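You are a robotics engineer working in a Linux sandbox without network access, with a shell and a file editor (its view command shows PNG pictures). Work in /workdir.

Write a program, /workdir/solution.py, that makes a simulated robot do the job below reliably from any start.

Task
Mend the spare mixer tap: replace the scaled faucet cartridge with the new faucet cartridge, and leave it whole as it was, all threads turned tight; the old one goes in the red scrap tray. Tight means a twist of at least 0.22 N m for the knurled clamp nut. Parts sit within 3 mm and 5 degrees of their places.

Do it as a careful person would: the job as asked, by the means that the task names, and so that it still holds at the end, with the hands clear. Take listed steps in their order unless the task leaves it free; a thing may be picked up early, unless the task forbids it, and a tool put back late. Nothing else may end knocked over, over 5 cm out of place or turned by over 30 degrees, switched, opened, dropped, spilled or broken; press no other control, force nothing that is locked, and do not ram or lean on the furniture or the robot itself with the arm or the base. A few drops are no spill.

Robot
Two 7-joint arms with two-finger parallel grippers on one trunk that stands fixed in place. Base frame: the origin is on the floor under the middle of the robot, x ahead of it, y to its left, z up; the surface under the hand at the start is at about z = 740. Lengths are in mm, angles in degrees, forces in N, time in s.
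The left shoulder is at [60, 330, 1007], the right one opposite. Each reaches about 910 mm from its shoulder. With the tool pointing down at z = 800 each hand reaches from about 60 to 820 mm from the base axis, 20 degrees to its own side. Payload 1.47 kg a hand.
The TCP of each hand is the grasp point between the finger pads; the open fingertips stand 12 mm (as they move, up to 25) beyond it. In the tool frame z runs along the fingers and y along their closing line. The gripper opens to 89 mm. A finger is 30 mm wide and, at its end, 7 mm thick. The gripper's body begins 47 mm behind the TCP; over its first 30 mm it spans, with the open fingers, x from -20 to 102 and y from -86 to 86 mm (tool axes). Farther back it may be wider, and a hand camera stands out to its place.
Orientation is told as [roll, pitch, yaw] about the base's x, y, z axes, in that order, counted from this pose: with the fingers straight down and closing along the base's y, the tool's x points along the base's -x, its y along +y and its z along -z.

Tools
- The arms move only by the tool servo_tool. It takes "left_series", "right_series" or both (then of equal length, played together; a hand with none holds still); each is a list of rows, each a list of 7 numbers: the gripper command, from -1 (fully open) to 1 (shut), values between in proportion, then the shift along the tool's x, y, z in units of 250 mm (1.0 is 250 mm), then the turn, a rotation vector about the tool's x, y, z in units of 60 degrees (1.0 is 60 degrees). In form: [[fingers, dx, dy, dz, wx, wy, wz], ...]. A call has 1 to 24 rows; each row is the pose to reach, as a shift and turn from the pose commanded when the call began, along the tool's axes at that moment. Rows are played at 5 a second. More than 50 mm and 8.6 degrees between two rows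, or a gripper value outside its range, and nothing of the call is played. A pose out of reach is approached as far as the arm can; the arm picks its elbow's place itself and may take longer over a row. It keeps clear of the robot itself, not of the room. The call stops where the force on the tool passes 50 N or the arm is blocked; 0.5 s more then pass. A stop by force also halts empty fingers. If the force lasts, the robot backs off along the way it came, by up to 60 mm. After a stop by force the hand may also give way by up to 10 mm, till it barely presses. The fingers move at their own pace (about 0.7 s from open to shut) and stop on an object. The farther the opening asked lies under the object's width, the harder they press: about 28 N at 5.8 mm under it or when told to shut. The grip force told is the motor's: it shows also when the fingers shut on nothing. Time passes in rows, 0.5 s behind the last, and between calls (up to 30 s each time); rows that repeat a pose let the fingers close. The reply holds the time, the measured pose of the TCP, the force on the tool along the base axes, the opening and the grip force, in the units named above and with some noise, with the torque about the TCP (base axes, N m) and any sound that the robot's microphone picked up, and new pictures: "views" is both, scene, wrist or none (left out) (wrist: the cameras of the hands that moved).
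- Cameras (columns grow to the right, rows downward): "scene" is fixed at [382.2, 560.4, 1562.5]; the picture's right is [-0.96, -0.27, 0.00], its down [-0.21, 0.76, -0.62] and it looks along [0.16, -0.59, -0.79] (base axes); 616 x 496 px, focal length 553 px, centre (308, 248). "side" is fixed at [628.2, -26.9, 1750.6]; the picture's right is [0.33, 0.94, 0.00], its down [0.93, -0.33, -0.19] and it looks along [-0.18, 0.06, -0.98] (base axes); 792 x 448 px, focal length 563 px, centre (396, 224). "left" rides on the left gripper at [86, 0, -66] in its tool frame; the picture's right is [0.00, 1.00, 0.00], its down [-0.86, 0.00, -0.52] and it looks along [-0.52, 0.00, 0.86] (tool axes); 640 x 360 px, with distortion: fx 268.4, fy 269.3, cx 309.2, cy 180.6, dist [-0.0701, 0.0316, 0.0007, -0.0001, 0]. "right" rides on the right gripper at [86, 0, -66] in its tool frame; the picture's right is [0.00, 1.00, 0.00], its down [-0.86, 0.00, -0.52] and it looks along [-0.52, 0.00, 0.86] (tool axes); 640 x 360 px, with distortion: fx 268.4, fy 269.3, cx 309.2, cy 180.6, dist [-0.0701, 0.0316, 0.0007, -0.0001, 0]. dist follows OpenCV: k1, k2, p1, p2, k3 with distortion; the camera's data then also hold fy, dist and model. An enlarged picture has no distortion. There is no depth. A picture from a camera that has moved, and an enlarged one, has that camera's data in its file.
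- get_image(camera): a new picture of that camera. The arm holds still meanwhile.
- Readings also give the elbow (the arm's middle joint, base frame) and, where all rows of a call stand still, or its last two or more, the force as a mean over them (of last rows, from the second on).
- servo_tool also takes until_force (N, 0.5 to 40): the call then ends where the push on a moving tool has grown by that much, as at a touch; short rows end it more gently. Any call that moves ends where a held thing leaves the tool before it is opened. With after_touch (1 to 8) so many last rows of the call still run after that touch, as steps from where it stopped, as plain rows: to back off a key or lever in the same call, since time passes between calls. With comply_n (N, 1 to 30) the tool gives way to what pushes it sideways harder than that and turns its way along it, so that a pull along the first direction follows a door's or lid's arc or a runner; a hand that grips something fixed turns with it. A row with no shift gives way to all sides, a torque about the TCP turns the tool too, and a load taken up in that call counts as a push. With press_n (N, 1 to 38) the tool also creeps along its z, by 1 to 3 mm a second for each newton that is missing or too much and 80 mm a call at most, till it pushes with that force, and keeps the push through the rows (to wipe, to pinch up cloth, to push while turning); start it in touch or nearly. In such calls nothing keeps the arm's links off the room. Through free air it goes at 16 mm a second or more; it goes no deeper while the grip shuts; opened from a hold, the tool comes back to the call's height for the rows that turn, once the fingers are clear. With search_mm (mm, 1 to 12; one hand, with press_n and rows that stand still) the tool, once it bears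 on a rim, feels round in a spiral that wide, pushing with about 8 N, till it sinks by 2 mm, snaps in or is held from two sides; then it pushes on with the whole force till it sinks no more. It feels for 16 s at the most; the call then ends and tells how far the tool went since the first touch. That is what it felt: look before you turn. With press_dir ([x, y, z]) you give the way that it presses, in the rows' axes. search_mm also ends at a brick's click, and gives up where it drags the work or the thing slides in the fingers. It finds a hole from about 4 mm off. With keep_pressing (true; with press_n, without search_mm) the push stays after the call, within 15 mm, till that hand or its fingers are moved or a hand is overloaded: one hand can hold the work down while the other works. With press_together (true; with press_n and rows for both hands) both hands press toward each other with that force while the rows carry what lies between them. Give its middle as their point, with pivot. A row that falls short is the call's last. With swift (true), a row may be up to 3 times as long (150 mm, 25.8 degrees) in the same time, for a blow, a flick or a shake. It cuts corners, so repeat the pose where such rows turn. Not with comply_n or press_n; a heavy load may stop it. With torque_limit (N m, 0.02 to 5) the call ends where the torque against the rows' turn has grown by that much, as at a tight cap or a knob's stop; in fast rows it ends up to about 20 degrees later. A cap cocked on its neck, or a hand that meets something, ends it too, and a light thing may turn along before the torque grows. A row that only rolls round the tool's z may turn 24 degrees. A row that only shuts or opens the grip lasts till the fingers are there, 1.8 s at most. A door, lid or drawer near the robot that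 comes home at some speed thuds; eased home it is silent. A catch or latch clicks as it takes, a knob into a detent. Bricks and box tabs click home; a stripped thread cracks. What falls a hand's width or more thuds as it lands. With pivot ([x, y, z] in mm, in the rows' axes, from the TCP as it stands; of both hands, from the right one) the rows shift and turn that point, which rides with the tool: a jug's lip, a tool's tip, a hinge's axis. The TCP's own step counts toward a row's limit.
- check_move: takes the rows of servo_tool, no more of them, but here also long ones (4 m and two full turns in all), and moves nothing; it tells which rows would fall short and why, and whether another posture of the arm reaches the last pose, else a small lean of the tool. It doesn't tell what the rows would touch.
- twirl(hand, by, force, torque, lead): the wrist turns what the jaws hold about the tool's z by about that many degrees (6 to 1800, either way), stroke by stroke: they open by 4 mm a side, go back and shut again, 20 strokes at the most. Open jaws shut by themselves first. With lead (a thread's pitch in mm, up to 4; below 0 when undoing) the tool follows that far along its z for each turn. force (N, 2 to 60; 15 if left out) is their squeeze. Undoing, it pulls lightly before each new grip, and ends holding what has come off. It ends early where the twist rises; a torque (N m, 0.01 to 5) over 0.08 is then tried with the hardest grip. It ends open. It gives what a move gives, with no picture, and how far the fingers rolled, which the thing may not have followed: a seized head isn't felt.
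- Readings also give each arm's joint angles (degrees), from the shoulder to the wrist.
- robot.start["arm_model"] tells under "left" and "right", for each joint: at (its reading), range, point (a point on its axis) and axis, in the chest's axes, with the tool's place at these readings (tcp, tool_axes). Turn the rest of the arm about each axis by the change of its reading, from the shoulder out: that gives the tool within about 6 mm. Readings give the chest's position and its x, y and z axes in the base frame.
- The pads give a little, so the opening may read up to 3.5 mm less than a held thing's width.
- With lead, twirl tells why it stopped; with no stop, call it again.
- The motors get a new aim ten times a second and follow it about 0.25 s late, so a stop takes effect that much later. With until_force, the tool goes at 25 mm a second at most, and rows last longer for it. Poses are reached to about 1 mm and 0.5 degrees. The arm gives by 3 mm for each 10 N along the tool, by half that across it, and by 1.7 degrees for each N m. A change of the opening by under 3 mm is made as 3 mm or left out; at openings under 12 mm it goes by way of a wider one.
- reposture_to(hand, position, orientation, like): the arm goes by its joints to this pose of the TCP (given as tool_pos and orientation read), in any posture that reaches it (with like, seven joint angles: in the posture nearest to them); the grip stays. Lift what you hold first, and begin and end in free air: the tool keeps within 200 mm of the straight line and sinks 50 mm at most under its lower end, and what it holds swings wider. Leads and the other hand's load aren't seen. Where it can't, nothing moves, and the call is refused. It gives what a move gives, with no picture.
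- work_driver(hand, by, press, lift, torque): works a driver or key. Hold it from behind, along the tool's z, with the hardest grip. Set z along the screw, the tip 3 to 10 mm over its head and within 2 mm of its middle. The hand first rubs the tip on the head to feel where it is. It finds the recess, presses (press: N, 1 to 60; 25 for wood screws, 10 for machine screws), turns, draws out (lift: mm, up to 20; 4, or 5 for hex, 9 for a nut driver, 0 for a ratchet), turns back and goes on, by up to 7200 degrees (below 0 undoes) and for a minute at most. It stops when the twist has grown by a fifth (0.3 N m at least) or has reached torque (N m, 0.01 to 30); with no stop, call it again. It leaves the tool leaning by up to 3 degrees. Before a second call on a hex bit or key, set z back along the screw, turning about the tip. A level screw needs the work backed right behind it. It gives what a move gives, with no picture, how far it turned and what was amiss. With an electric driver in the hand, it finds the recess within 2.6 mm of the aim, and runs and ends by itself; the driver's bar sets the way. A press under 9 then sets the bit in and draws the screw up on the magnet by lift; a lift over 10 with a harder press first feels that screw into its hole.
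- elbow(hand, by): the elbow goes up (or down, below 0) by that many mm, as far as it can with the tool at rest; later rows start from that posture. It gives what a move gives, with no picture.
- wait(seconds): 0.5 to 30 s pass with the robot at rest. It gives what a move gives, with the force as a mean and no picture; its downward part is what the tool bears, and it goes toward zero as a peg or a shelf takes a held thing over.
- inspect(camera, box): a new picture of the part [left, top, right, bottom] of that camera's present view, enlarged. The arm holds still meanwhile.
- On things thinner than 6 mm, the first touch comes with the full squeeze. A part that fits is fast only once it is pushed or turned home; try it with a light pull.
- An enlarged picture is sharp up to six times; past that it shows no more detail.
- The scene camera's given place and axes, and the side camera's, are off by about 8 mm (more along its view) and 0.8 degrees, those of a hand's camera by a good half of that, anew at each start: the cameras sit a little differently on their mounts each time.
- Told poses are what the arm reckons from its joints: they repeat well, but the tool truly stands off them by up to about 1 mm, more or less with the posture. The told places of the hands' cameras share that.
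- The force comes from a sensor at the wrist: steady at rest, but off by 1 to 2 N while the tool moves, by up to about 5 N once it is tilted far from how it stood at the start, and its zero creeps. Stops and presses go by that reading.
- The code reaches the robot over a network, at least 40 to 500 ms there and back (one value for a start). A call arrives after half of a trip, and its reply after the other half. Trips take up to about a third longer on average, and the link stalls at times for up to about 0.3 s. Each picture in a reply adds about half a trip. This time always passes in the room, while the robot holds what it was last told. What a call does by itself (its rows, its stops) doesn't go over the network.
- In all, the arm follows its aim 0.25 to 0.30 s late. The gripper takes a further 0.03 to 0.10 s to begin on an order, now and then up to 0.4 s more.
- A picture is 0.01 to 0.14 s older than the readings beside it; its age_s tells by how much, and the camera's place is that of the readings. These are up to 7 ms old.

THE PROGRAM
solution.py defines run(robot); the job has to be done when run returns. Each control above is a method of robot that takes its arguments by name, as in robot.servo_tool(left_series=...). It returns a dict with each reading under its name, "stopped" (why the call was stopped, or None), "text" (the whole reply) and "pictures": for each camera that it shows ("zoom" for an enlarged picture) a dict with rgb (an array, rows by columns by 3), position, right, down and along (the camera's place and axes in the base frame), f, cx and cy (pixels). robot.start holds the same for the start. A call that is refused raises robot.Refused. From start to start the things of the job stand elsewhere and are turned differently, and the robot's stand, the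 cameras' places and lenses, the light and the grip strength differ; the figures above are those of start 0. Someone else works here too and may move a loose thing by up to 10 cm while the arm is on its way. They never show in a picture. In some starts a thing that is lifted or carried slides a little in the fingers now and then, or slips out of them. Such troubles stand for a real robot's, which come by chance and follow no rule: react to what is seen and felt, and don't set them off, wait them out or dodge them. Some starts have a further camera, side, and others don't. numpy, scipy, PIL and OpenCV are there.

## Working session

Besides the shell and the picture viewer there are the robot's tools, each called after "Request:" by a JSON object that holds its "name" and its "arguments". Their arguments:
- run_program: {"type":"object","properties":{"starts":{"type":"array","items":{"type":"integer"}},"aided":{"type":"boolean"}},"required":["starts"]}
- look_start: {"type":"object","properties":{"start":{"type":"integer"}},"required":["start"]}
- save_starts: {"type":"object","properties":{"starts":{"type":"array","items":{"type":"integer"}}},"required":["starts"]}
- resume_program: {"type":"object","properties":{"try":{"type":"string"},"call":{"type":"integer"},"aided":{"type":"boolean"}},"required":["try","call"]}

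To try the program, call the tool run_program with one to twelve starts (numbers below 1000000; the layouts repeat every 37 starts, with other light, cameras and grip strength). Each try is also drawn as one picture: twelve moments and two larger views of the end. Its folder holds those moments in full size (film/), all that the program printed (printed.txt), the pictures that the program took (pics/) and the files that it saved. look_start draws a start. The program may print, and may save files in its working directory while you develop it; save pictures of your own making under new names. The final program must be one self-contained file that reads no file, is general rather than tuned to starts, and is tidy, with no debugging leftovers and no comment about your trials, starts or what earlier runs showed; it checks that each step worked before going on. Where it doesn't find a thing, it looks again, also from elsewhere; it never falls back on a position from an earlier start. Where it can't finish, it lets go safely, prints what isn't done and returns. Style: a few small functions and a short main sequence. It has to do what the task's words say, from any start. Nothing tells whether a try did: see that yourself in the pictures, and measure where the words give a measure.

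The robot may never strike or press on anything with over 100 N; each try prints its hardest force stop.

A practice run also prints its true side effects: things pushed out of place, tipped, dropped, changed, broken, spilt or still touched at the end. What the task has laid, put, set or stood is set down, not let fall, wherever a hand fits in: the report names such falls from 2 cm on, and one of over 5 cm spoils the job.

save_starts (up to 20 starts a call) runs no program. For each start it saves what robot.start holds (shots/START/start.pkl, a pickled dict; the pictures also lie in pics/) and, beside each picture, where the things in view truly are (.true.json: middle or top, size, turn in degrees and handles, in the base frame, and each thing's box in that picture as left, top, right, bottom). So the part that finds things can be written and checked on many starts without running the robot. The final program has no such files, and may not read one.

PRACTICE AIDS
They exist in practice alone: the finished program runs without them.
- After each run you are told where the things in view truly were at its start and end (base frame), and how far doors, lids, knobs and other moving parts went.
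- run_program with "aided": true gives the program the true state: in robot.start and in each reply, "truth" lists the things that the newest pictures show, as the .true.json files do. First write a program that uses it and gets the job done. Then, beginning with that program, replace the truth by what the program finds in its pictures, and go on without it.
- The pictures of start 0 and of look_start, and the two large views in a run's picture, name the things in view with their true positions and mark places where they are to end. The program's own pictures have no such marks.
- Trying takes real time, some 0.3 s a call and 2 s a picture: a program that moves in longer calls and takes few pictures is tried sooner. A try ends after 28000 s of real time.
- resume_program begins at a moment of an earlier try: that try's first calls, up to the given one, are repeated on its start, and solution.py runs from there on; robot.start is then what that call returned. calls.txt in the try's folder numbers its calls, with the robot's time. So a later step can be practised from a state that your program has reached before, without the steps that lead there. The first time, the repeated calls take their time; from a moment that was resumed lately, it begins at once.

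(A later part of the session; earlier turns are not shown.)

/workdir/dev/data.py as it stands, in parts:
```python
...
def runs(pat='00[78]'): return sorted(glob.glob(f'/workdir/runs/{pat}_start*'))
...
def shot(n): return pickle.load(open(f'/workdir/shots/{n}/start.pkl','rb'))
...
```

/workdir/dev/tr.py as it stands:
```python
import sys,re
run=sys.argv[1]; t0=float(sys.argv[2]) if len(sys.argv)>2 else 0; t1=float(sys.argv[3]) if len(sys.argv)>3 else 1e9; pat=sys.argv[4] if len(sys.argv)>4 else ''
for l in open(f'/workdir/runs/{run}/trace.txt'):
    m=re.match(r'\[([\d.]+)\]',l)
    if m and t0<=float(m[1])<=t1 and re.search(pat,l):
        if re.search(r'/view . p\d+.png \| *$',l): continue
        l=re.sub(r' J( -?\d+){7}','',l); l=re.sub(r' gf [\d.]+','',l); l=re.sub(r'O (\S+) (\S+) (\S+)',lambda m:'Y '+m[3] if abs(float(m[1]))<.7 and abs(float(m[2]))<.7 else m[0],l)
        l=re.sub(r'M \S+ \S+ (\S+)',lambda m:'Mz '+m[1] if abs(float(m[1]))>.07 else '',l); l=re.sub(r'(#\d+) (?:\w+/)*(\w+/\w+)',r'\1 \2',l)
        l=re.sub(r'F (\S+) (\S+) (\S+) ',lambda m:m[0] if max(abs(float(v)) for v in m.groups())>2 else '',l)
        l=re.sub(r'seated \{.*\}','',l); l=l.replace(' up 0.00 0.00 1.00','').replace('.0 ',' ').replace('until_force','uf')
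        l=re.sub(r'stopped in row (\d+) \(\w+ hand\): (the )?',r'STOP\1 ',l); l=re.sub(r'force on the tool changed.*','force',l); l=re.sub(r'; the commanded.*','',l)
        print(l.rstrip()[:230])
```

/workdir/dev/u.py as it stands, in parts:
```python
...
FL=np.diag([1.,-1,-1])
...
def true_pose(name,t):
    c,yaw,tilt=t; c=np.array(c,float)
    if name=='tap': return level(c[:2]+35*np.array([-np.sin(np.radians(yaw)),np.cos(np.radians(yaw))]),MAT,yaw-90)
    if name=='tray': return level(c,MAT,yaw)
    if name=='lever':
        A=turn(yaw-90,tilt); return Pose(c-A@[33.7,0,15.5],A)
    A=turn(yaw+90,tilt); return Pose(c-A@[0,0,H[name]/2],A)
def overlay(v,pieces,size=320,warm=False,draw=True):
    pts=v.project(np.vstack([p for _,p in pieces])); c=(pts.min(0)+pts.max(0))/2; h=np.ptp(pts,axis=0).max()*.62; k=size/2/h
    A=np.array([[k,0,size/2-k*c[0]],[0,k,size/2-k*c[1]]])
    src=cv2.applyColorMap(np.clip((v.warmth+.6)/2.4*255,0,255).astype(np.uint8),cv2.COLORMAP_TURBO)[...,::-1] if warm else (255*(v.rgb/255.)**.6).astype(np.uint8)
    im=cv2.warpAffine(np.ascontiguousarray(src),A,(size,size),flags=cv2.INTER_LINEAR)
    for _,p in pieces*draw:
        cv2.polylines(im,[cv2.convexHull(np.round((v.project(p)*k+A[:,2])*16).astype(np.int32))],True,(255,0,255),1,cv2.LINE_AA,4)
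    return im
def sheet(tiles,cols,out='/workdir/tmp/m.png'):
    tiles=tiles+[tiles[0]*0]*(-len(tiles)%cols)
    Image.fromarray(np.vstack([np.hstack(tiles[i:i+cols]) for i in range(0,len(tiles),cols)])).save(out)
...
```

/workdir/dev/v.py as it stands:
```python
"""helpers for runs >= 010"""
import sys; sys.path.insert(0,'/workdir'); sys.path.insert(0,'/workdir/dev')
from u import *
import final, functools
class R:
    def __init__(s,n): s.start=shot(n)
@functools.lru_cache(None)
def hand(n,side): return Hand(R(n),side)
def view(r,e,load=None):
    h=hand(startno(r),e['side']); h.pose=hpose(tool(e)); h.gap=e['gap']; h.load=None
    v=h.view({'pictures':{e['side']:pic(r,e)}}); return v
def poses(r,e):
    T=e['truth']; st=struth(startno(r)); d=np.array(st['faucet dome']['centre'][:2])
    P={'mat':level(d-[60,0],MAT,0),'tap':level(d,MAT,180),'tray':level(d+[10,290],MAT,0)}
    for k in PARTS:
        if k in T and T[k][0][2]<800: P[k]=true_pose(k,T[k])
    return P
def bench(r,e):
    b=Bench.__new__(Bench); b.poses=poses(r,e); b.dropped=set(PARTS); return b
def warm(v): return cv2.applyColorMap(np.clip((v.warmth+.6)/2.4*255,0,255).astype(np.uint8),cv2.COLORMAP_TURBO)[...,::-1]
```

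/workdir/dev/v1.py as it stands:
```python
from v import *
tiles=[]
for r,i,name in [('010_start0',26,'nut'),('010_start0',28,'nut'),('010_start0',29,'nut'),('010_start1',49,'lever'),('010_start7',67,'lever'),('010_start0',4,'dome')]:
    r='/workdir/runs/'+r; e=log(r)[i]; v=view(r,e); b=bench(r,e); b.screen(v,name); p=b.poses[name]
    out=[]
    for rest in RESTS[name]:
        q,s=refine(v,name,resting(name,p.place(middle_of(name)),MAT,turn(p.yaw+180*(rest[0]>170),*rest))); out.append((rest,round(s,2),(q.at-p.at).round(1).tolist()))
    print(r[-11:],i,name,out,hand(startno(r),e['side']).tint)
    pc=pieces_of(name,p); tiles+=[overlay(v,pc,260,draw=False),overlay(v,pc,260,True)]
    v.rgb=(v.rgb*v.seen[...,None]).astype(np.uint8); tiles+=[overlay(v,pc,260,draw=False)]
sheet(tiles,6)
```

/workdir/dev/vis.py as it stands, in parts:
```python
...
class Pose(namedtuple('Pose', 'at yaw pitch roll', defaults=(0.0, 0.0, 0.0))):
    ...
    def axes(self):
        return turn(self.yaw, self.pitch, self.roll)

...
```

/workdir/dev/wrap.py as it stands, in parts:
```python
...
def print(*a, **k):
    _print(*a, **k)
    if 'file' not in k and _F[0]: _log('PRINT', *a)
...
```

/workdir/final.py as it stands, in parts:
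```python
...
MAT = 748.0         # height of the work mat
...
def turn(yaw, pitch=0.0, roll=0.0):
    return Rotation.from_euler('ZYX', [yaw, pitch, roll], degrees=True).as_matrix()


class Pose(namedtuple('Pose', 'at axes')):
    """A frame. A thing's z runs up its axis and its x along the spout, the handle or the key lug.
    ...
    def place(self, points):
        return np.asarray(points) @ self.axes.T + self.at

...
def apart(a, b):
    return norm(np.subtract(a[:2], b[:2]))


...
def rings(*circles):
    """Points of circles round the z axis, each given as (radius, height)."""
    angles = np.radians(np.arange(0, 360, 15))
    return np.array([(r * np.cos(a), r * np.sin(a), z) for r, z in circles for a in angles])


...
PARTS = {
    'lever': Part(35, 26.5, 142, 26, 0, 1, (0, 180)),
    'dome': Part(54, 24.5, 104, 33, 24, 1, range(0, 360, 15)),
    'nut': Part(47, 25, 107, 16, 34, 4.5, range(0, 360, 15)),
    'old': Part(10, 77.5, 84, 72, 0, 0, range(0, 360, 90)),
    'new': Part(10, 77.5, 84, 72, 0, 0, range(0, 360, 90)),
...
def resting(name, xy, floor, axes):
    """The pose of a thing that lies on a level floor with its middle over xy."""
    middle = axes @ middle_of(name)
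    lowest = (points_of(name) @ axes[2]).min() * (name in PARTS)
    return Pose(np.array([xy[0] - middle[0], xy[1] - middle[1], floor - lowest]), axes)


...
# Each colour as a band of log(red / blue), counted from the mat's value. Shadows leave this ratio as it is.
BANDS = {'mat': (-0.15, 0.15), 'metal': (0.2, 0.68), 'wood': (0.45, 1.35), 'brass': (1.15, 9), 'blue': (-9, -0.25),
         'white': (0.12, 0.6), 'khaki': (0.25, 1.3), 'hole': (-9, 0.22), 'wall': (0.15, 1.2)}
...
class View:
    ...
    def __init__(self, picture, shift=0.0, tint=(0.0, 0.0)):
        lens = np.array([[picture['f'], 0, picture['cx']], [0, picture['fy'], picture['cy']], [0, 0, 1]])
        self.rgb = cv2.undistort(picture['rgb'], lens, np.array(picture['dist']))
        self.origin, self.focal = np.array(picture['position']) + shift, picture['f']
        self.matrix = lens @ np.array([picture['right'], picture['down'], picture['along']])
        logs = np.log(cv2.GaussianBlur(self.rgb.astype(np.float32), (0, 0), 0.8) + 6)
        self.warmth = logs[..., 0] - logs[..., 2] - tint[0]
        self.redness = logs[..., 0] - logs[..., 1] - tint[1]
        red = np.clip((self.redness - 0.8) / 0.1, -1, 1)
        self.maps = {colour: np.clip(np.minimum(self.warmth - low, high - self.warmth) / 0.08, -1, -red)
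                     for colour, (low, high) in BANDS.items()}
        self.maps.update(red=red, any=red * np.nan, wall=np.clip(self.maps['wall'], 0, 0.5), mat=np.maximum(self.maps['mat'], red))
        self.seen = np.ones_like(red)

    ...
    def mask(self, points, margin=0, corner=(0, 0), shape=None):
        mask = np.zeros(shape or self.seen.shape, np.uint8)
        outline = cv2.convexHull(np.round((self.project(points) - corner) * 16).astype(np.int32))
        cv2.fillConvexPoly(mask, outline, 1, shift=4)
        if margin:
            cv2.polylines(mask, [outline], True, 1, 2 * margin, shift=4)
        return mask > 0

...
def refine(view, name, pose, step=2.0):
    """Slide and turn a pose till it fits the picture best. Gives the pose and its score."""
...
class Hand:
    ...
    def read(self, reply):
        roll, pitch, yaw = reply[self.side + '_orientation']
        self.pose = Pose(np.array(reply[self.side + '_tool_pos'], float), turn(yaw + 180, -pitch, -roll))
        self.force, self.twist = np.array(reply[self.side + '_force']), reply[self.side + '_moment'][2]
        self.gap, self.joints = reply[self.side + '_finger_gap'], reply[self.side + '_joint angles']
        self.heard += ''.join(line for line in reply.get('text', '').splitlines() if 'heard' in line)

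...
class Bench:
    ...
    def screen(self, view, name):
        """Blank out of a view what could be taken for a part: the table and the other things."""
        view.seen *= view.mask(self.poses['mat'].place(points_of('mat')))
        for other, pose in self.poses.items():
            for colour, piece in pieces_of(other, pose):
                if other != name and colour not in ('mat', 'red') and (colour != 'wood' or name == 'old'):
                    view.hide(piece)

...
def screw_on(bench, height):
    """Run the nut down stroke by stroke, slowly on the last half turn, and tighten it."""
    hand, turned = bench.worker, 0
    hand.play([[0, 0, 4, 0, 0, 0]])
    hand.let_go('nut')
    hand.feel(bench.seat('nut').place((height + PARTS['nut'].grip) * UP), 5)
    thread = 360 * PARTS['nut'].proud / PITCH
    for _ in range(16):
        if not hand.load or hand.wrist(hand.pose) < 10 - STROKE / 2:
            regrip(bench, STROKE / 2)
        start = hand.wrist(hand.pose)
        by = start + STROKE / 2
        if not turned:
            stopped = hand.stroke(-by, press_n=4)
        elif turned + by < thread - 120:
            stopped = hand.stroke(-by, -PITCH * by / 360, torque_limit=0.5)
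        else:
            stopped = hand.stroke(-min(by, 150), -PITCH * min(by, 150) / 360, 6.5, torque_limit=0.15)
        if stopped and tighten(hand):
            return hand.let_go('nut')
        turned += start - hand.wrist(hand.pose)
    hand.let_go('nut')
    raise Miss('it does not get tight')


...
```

View /workdir/tmp/m.png

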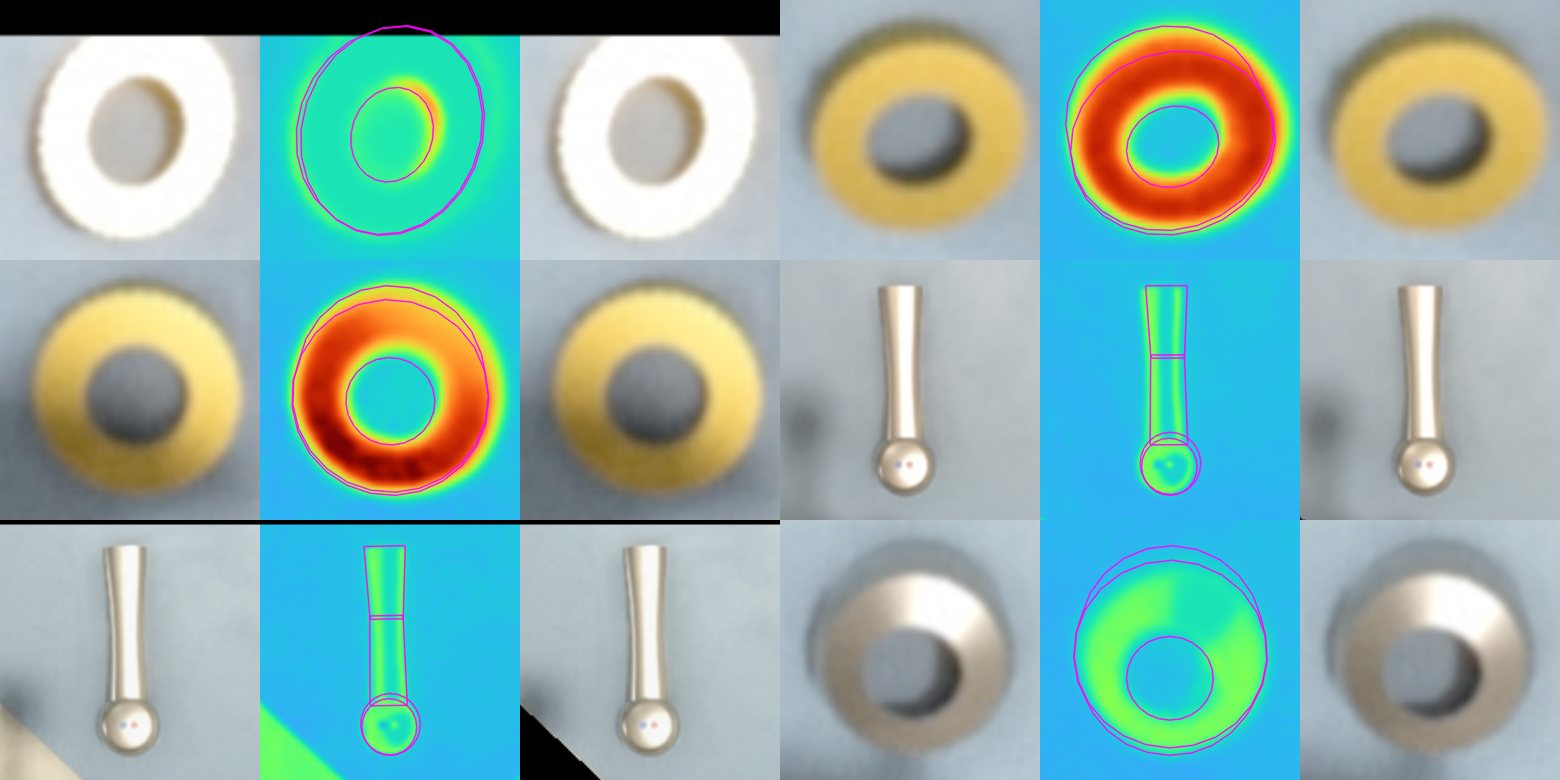

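```bash
cd /workdir && python - <<'EOF'
s=open('final.py').read()
old=s[s.index("        red = np.clip((self.redness - 0.8)"):s.index("        self.seen = np.ones_like(red)")]
new='''        red, glare = np.clip((self.redness - 0.8) / 0.1, -1, 1), np.clip((logs[..., 0] - 5.44) / 0.06, -1, 1)
        self.maps = {colour: np.clip(np.minimum(self.warmth - low, high - self.warmth) / 0.08, -1, -red)
                     for colour, (low, high) in BANDS.items()}
        self.maps.update({shiny: np.maximum(self.maps[shiny], np.minimum(glare, -red)) for shiny in ('metal', 'brass', 'white')})
        self.maps.update(red=red, any=red * np.nan, wall=np.clip(self.maps['wall'], 0, 0.5), mat=np.maximum(self.maps['mat'], red))
'''
s=s.replace(old,new).replace("'brass': (1.15, 9)","'brass': (1.0, 9)")
open('final.py','w').write(s)
EOF
cd dev; python v1.py | cut -c1-200; cat > v2.py <<'EOF'
from v import *
import collections
# true-pose scores and errors for all parts on the mat in runs 010, and 008 (non zoom)
S=collections.defaultdict(list)
for r in runs('010')+runs('008'):
    for e in log(r):
        if 'fy' not in e['data'] or e.get('side') not in('left','right'): continue
        if e['pos'][2]<940 or 3<e['gap']<58 and not 23<e['gap']<25 and not 35.5<e['gap']<37: continue
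        try: b=bench(r,e)
        except Exception as x: continue
        for name in PARTS:
            if name in b.poses and apart(b.poses[name].at,e['pos'])<25 and abs(e['truth'][name][2]-20*(name=='lever'))<5:
                v=view(r,e); b.screen(v,name); p=b.poses[name]; q,s=refine(v,name,p); S[name].append((s,apart(q.at,p.at),r[-11:],e['name']))
for k,v in S.items():
    v.sort(); print(k,len(v),'min',[(round(a[0],2),a[2],a[3][:4]) for a in v[:3]],'med',round(v[len(v)//2][0],2),'err',np.percentile([a[1] for a in v],[50,90,100]).round(1))
EOF
python v2.py; python - <<'EOF'
import json
print({k:v for k,v in json.load(open('/workdir/runs/008_start1/log.json'))[67].items() if k!='data'})
EOF
```

```text
/010_start0 26 nut [((0, 0), 0.48, [0.4, 1.6, 0.0]), ((180, 0), 0.39, [0.8, 1.5, 16.0]), ((90, 0), 0.47, [-9.3, 0.2, 23.2])] (np.float32(-0.20588374), np.float32(-0.123268366))
/010_start0 28 nut [((0, 0), 0.65, [-2.5, 1.4, 0.0]), ((180, 0), 0.61, [3.7, 2.5, 16.0]), ((90, 0), 0.09, [3.7, -6.6, 23.2])] (np.float32(-0.20588374), np.float32(-0.123268366))
/010_start0 29 nut [((0, 0), 0.67, [-0.8, 1.8, 0.0]), ((180, 0), 0.61, [2.5, 0.9, 16.0]), ((90, 0), 0.16, [-5.5, -5.9, 23.2])] (np.float32(-0.20588374), np.float32(-0.123268366))
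/010_start1 49 lever [((20, 0), 0.87, [-1.5, -2.0, 0.7]), ((183, 0), 0.78, [-4.0, 0.4, 21.4]), ((0, 90), 0.49, [-12.7, -7.2, 12.2]), ((0, -90), 0.51, [4.9, 8.8, 12.2])] (np.float32(-0.10656023), np.fl
/010_start7 67 lever [((20, 0), 0.87, [0.3, -0.0, 0.7]), ((183, 0), 0.78, [-2.3, 2.2, 21.4]), ((0, 90), 0.5, [-9.6, -7.3, 12.2]), ((0, -90), 0.5, [6.4, 9.0, 12.2])] (np.float32(-0.16317177), np.float3
/010_start0 4 dome [((0, 0), 0.63, [0.0, 0.0, 0.5]), ((180, 0), 0.47, [3.0, -0.4, 33.5]), ((90, 0), 0.34, [-5.4, -10.9, 27.5])] (np.float32(-0.20588374), np.float32(-0.123268366))
lever 10 min [(0.86, '/010_start7', 'p002'), (0.87, '010_start18', 'p049'), (0.87, '010_start18', 'p004')] med 0.87 err [1.2 2.8 3. ]
dome 21 min [(0.57, '/010_start7', 'p004'), (0.6, '/010_start7', 'p061'), (0.63, '010_start13', 'p004')] med 0.66 err [4.1 4.5 4.9]
nut 15 min [(0.67, '/010_start0', 'p029'), (0.68, '/010_start0', 'p024'), (0.69, '/010_start0', 'p006')] med 0.74 err [1.4 3.  3.2]
old 18 min [(0.88, '/010_start0', 'p009'), (0.88, '/010_start7', 'p014'), (0.88, '/010_start0', 'p010')] med 0.9 err [2.3 3.3 3.6]
new 14 min [(0.59, '010_start18', 'p017'), (0.59, '010_start18', 'p023'), (0.6, '010_start18', 'p001')] med 0.64 err [2.2 2.7 3.1]
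{'name': 'p067_lever_mat.png', 'tag': 'lever_mat', 'side': 'right', 'cam': 'right', 'pos': [497.4, -20.3, 850.5], 'ori': [0.1, 0.1, -0.1], 'gap': 88.9, 'truth': {'new': [[559.0, -171.0, 868.0], -92.0, 0], 'dome': [[557.0, -171.0, 869.0], -90.0, 0], 'lever': [[465.0, -21.0, 760.0], 96.0, 177], 'tray': [[568.0, 120.0, 752.0], -90.0, 0], 'tap': [[522.0, -170.0, 807.0], -92.0, 0], 'old': [[572.0, 6.0, 765.0], 173.0, 90], 'nut': [[557.0, -171.0, 863.0], 3.0, 0]}, 'time': 400.1}
```

```bash
cd /workdir/dev; cat > v3.py <<'EOF'
from v import *
tiles=[]
for r in runs('010')+runs('008'):
    for e in log(r):
        e.setdefault('side','right')
        if 'fy' not in e['data'] or 'lever' not in e['truth'] or e['truth']['lever'][0][2]>770 or e['gap']<58: continue
        if not 800<e['pos'][2]<900: continue
        t=e['truth']['lever']
        p=true_pose('lever',t) if t[2]<90 else resting('lever',t[0],MAT,turn(t[1]+90,183))
        if apart(p.at,e['pos'])>40: continue
        v=view(r,e); p,s=refine(v,'lever',p); z=26 if t[2]<90 else 0
        m=v.mask(p.place(rings((9,z)))); w=v.warmth[m]; rd=v.redness[m]; L=v.rgb[m].sum(1)
        print(r[-11:],e['name'][:4],e['pos'][2],t[2],'s%.2f'%s,'warm min/med/max %.2f %.2f %.2f'%(w.min(),np.median(w),w.max()),'red %.2f %.2f %.2f'%(rd.min(),np.median(rd),rd.max()),'L',L.min(),np.median(L))
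        tiles.append(overlay(v,[('x',p.place(rings((15,z))))],130,draw=False))
sheet(tiles,9)
EOF
python v3.py
```

```text
010_start18 p050 823.4 18 s0.87 warm min/med/max -0.73 0.56 1.54 red -0.29 0.25 1.23 L 110 149.5
/010_start6 p072 824.3 19 s0.86 warm min/med/max -0.72 0.55 1.50 red -0.29 0.25 1.20 L 87 147.0
/010_start7 p068 823.9 19 s0.80 warm min/med/max -0.83 0.57 1.60 red -0.34 0.25 1.28 L 92 128.0
/008_start1 p061 847.7 19 s0.88 warm min/med/max -0.68 0.56 1.60 red -0.28 0.25 1.25 L 99 146.0
/008_start1 p063 820.0 19 s0.84 warm min/med/max -0.42 0.53 1.42 red -0.11 0.24 1.08 L 106 203.0
008_start10 p074 847.5 19 s0.87 warm min/med/max -0.70 0.52 1.51 red -0.28 0.23 1.20 L 118 153.0
008_start10 p076 820.2 19 s0.85 warm min/med/max -0.31 0.52 1.28 red -0.05 0.24 0.94 L 89 168.5
008_start11 p071 848.7 19 s0.87 warm min/med/max -0.83 0.55 1.61 red -0.36 0.25 1.27 L 84 116.0
008_start11 p073 820.8 19 s0.86 warm min/med/max -0.69 0.52 1.48 red -0.25 0.24 1.18 L 79 148.0
008_start12 p061 847.4 19 s0.87 warm min/med/max -0.77 0.54 1.52 red -0.32 0.24 1.20 L 108 142.0
008_start12 p063 819.7 19 s0.86 warm min/med/max -0.64 0.52 1.53 red -0.25 0.24 1.20 L 89 156.0
008_start18 p071 848.5 20 s0.88 warm min/med/max -0.64 0.51 1.45 red -0.24 0.23 1.17 L 141 191.0
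008_start18 p073 819.8 20 s0.83 warm min/med/max -0.61 0.49 1.35 red -0.21 0.23 1.01 L 139 295.0
008_start18 p077 848.4 19 s0.86 warm min/med/max -0.75 0.51 1.55 red -0.29 0.23 1.23 L 140 181.0
008_start18 p079 820.1 19 s0.83 warm min/med/max -0.55 0.54 1.37 red -0.17 0.24 1.03 L 125 211.0
008_start18 p083 847.8 20 s0.87 warm min/med/max -0.70 0.50 1.48 red -0.28 0.23 1.21 L 146 187.0
008_start18 p085 819.6 20 s0.79 warm min/med/max -0.59 0.52 1.36 red -0.18 0.24 1.03 L 123 237.5
/008_start2 p071 847.5 19 s0.87 warm min/med/max -0.62 0.55 1.50 red -0.24 0.25 1.16 L 110 147.0
/008_start2 p073 820.0 19 s0.83 warm min/med/max -0.40 0.52 1.26 red -0.10 0.24 0.95 L 86 186.0
/008_start4 p071 845.7 19 s0.88 warm min/med/max -0.68 0.49 1.46 red -0.26 0.23 1.16 L 158 204.0
/008_start4 p073 820.6 19 s0.85 warm min/med/max -0.57 0.50 1.35 red -0.18 0.23 1.05 L 146 240.0
/008_start6 p071 848.5 19 s0.86 warm min/med/max -0.75 0.52 1.56 red -0.32 0.24 1.24 L 115 159.0
/008_start6 p073 820.0 19 s0.85 warm min/med/max -0.57 0.54 1.43 red -0.19 0.24 1.10 L 90 196.0
/008_start9 p071 848.2 19 s0.88 warm min/med/max -0.70 0.55 1.55 red -0.28 0.24 1.25 L 114 156.0
/008_start9 p073 820.4 19 s0.86 warm min/med/max -0.54 0.52 1.34 red -0.18 0.24 1.03 L 127 207.0
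```

View /workdir/tmp/m.png

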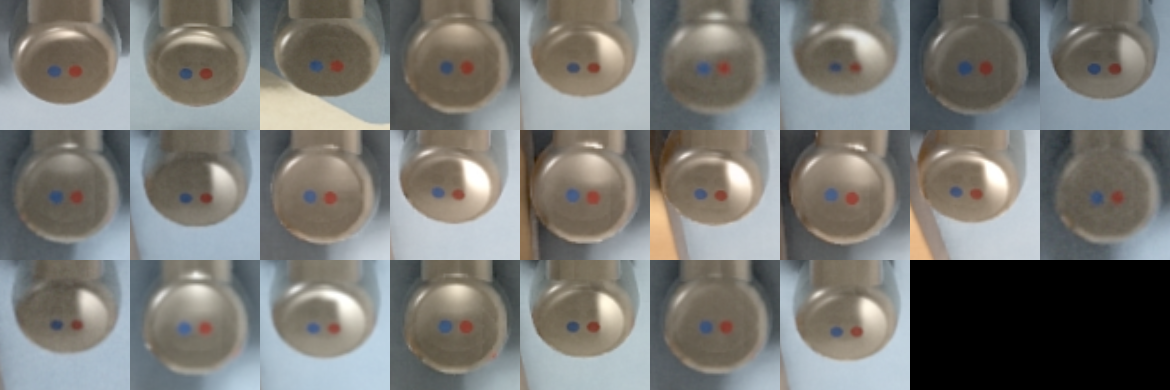

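```bash
cd /workdir/dev; cat > ik.py <<'EOF'
from v import *
from scipy.optimize import least_squares
M=shot(0)['arm_model']
def fk(side,q,pts=False):
    m=M[side]; Rm=np.eye(3); t=np.zeros(3); P=[]
    for a,p,ax,qq in zip(m['at'],m['point'],m['axis'],q):
        p=np.array(p); P.append(Rm@p+t+[0,0,1007]); r=Rotation.from_rotvec(np.array(ax)*(qq-a),degrees=True).as_matrix()
        t=t+Rm@(p-r@p); Rm=Rm@r
    pose=Pose(Rm@m['tcp']+t+[0,0,1007],Rm@np.array(m['tool_axes']).T@FL)
    return (pose,P) if pts else pose
def ik(side,pose,q0,w=(.03,.03,.03,.03,.03,.03,0)):
    lo,hi=np.array(M[side]['range']).T
    def f(q):
        p=fk(side,q); return np.r_[p.at-pose.at,300*Rotation.from_matrix(p.axes@pose.axes.T).as_rotvec(),(q-q0)*w]
    r=least_squares(f,np.clip(q0,lo+1,hi-1),bounds=(lo,hi)); return r.x.round(),norm(r.fun[:6]).round(1),fk(side,r.x,True)[1][3].round()
if __name__=='__main__':
  for side,sg in(('right',-1),('left',1)):
    for x in(460,610):
      for cam in([0,0,1],[1,0,0],[-1,0,0]):
        z=np.array([0,sg,0.]); c=np.array(cam,float); pose=Pose(np.array([x,25*sg,1090.]),np.c_[c,np.cross(z,c),z])
        print(side,x,cam,*ik(side,pose,np.array([0,0,0,100,0,60,0.])))
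EOF
python ik.py
```

```text
right 460 [0, 0, 1] [   7.   -3.    3.  134.   96.   83. -131.] 0.0 [  96. -323. 1303.]
right 460 [1, 0, 0] [  7.  -3.   3. 134.  96.  83. -41.] 0.0 [  96. -323. 1302.]
right 460 [-1, 0, 0] [ -8.  27.  18. 115. -89. -79. -52.] 0.0 [ 238. -339. 1245.]
right 610 [0, 0, 1] [ -10.   24.   21.  101.   88.   78. -124.] 0.0 [ 225. -341. 1255.]
right 610 [1, 0, 0] [-10.  24.  21. 101.  88.  78. -34.] 0.0 [ 225. -341. 1255.]
right 610 [-1, 0, 0] [  7.  58.  -3.  54. -86. -86. -22.] 0.1 [ 335. -300. 1117.]
left 460 [0, 0, 1] [   7.   -3.    3.  134.   96.   83. -131.] 0.0 [  96.  323. 1302.]
left 460 [1, 0, 0] [  7.  -3.   3. 134.  96.  83. -41.] 0.0 [  96.  323. 1302.]
left 460 [-1, 0, 0] [ -8.  27.  18. 115. -89. -79. -52.] 0.0 [ 238.  339. 1245.]
left 610 [0, 0, 1] [ -10.   24.   21.  101.   88.   78. -124.] 0.0 [ 225.  341. 1255.]
left 610 [1, 0, 0] [-10.  24.  21. 101.  88.  78. -34.] 0.0 [ 225.  341. 1255.]
left 610 [-1, 0, 0] [  7.  58.  -3.  54. -86. -86. -22.] 0.1 [ 335.  300. 1117.]
```

```bash
cd /workdir && for s in 6 7 13 18; do echo == $s; python dev/tr.py 010_start$s 0 2000 'screw_on/stroke|tighten|feel_top nut|/unscrew r|/unscrew l' | sed 's/torque_limit/tl/; s/torque grew by the amount asked/TQ/; s/ gap [0-9.]*//; s/screw_on.//' | cut -c1-140; done
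```

```text
== 6
[144.6]   > feel_top nut 0.6  axis 657.9 30.2 748 yaw 179.8
[202.8] #87 take_off/unscrew l 3  P 658.3 30.2 887.8 Y -56.5  |  nut:658 31 871 y32 t0
[668.8]   > feel_top nut 4.9  axis 658 30 748 yaw 179.5
[683.6] #311 stroke l 13 press_n=4 P 658.1 30.2 884.3 Y 3.3 F -1.9 1.3 4.5  |  nut:658 30 867 y167 t0
[696.7] #316 stroke l 13 tl=0.5 P 658.9 30 883.4 Y 3.2 F 2.4 -0.3 -0.1  |  nut:658 30 865 y-133 t0
[708.1] #320 stroke l 13 tl=0.5 P 658.3 30.1 882 Y 3.1  |  nut:658 30 864 y-74 t0
[726.7] #327 stroke l 24 tl=0.15 P 657.8 30.1 881.3 Y 153.6 F -2.8 1.8 0.5  |  nut:658 30 864 y136 t0
[729.2] #328 stroke l 24 tl=0.15 P 658.3 29.7 881.1 Y 114.9 Mz -0.24 |  nut:658 30 863 y94 t0 STOP8 TQ
[731.0] #329 tighten l 4  P 658.2 29.8 881.1 Y 113.8 F 1 -3 0.1 Mz 0.41 |
[748.3]   > feel_top nut -0  axis 658 30 748 yaw 179.5
== 7
[101.6]   > feel_top nut 1.3  axis 608.6 -119.1 748 yaw -179.8
[150.8] #76 take_off/unscrew r 3  P 608.4 -119.6 888.5 Y -8.8  |  nut:608 -120 871 y29 t0
[378.9]   > feel_top nut 5.9  axis 608.3 -119.8 748 yaw -179.8
[390.4] #206 stroke r 13 press_n=4 P 608.5 -118.8 884 Y 50.9 F -1.2 -0.2 3.5  |  nut:608 -119 867 y80 t0
[404.1] #214 stroke r 13 tl=0.5 P 608.2 -118.9 882.6 Y 50.7 F -0.2 2.6 1.1  |  nut:608 -119 865 y140 t0
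[416.7] #221 stroke r 13 tl=0.5 P 607.9 -119.5 882.2 Y 50.7 F -1.1 2.3 -0.3  |  nut:608 -119 864 y-160 t0
[428.5] #225 stroke r 24 tl=0.15 P 608.5 -119 881.5 Y -159.2  |  nut:608 -119 864 y50 t0
[430.6] #226 stroke r 24 tl=0.15 P 608.5 -118.9 881.4 Y 163  |  nut:608 -119 863 y13 t0 STOP8 TQ
[432.1] #227 tighten r 4  P 608.5 -118.9 881.4 Y 160.9  |  nut:608 -119 863 y11 t0
[433.6] #228 tighten r 4  P 608.3 -118.9 881.5 Y 158.5 Mz 0.21 |  nut:608 -119 863 y8 t0
[435.0] #229 tighten r 4  P 608.3 -118.9 881.5 Y 156 Mz 0.36 |  nut:608 -119 863 y6 t0
[436.5] #230 tighten r 4  P 608.2 -118.9 881.5 Y 153.9 F -2.3 -1.2 0.5  |  nut:608 -119 863 y4 t0
[437.4] #231 stroke r 16 tl=0.15 P 608.4 -119 881.5 Y 152.3 Mz -0.47 |  nut:608 -119 863 y2 t0 STOP2 TQ
[438.9] #232 tighten r 4  P 608.3 -118.9 881.5 Y 151.9 Mz 0.45 |
[451.6]   > feel_top nut 1.5  axis 608.3 -119.8 748 yaw -179.8
== 13
[109.1]   > feel_top nut 0.5  axis 708.8 -120.6 748 yaw 179.5
[158.6] #79 take_off/unscrew r 3  P 708.5 -120.7 887.6 Y -12.4  |  nut:708 -120 871 y30 t0
[356.9]   > feel_top nut 5.1  axis 708.2 -119.9 748 yaw 179.5
[368.4] #199 stroke r 13 press_n=4 P 708.3 -120.7 884.3 Y 47.7 F -1.6 -1.1 2.8  |  nut:708 -120 867 y177 t0
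[379.2] #204 stroke r 13 tl=0.5 P 708.3 -121.1 883.1 Y 47.6 F 2.6 -2.9 -0.4  |  nut:708 -120 865 y-124 t0
[388.8] #208 stroke r 13 tl=0.5 P 708.2 -121.2 881.7 Y 47.6 F 2.1 -3.2 -0.5  |  nut:708 -120 864 y-64 t0
[401.3] #212 stroke r 24 tl=0.15 P 709.9 -120.3 880.9 Y -161.7 F 6.5 1.8 -0.2  |  nut:708 -120 864 y145 t0 old:718 168 788 y-117 t0
[403.5] #213 stroke r 24 tl=0.15 P 709.9 -121.3 880.7 Y 160.9 Mz -0.08 |  nut:708 -120 863 y103 t0 STOP8 TQ
[405.0] #214 tighten r 4  P 709.9 -121.3 880.7 Y 159.5 Mz 0.50 |
[418.5]   > feel_top nut 0.6  axis 708.2 -119.9 748 yaw 179.5
== 18
[103.5]   > feel_top nut 1.7  axis 659.8 -170.2 748 yaw -179.8
[162.4] #79 take_off/unscrew r 3  P 660.5 -170.5 888.8 Y -15.1  |  nut:658 -169 871 y30 t1
[392.7]   > feel_top nut 6.4  axis 659.3 -169.5 748 yaw -179.8
[403.8] #215 stroke r 13 press_n=4 P 659.7 -170.6 885.4 Y 45.1 F -1.1 -1.8 3.5  |  nut:658 -169 867 y179 t0 tap:623 -169 807 y-90 t0
[415.6] #220 stroke r 13 tl=0.5 P 659.2 -170.9 884.2 Y 44.4 F -0.7 -2.1 0.6  |  nut:658 -169 865 y-121 t0
[425.6] #224 stroke r 13 tl=0.5 P 659.2 -171 882.9 Y 44.7 F -0.2 -2.3 -0.2  |  nut:658 -169 864 y-62 t0
[437.7] #228 stroke r 24 tl=0.15 P 660.1 -170.3 882 Y -165.1 F 3.3 -0.8 0.6  |  nut:658 -169 864 y148 t0
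[439.9] #229 stroke r 24 tl=0.15 P 660.2 -170.6 881.8 Y 159.5  |  nut:658 -169 863 y112 t0 STOP8 TQ
[441.5] #230 tighten r 4  P 660.1 -170.6 881.8 Y 157.1 Mz 0.24 |  nut:658 -169 863 y110 t0
[443.1] #231 tighten r 4  P 660.1 -170.6 881.8 Y 154.9 Mz 0.32 |  nut:658 -169 863 y108 t0
[444.7] #232 tighten r 4  P 660.1 -170.6 881.7 Y 152.7 Mz 0.41 |  nut:658 -169 863 y106 t0
[458.7]   > feel_top nut 1.8  axis 659.3 -169.5 748 yaw -179.8
```

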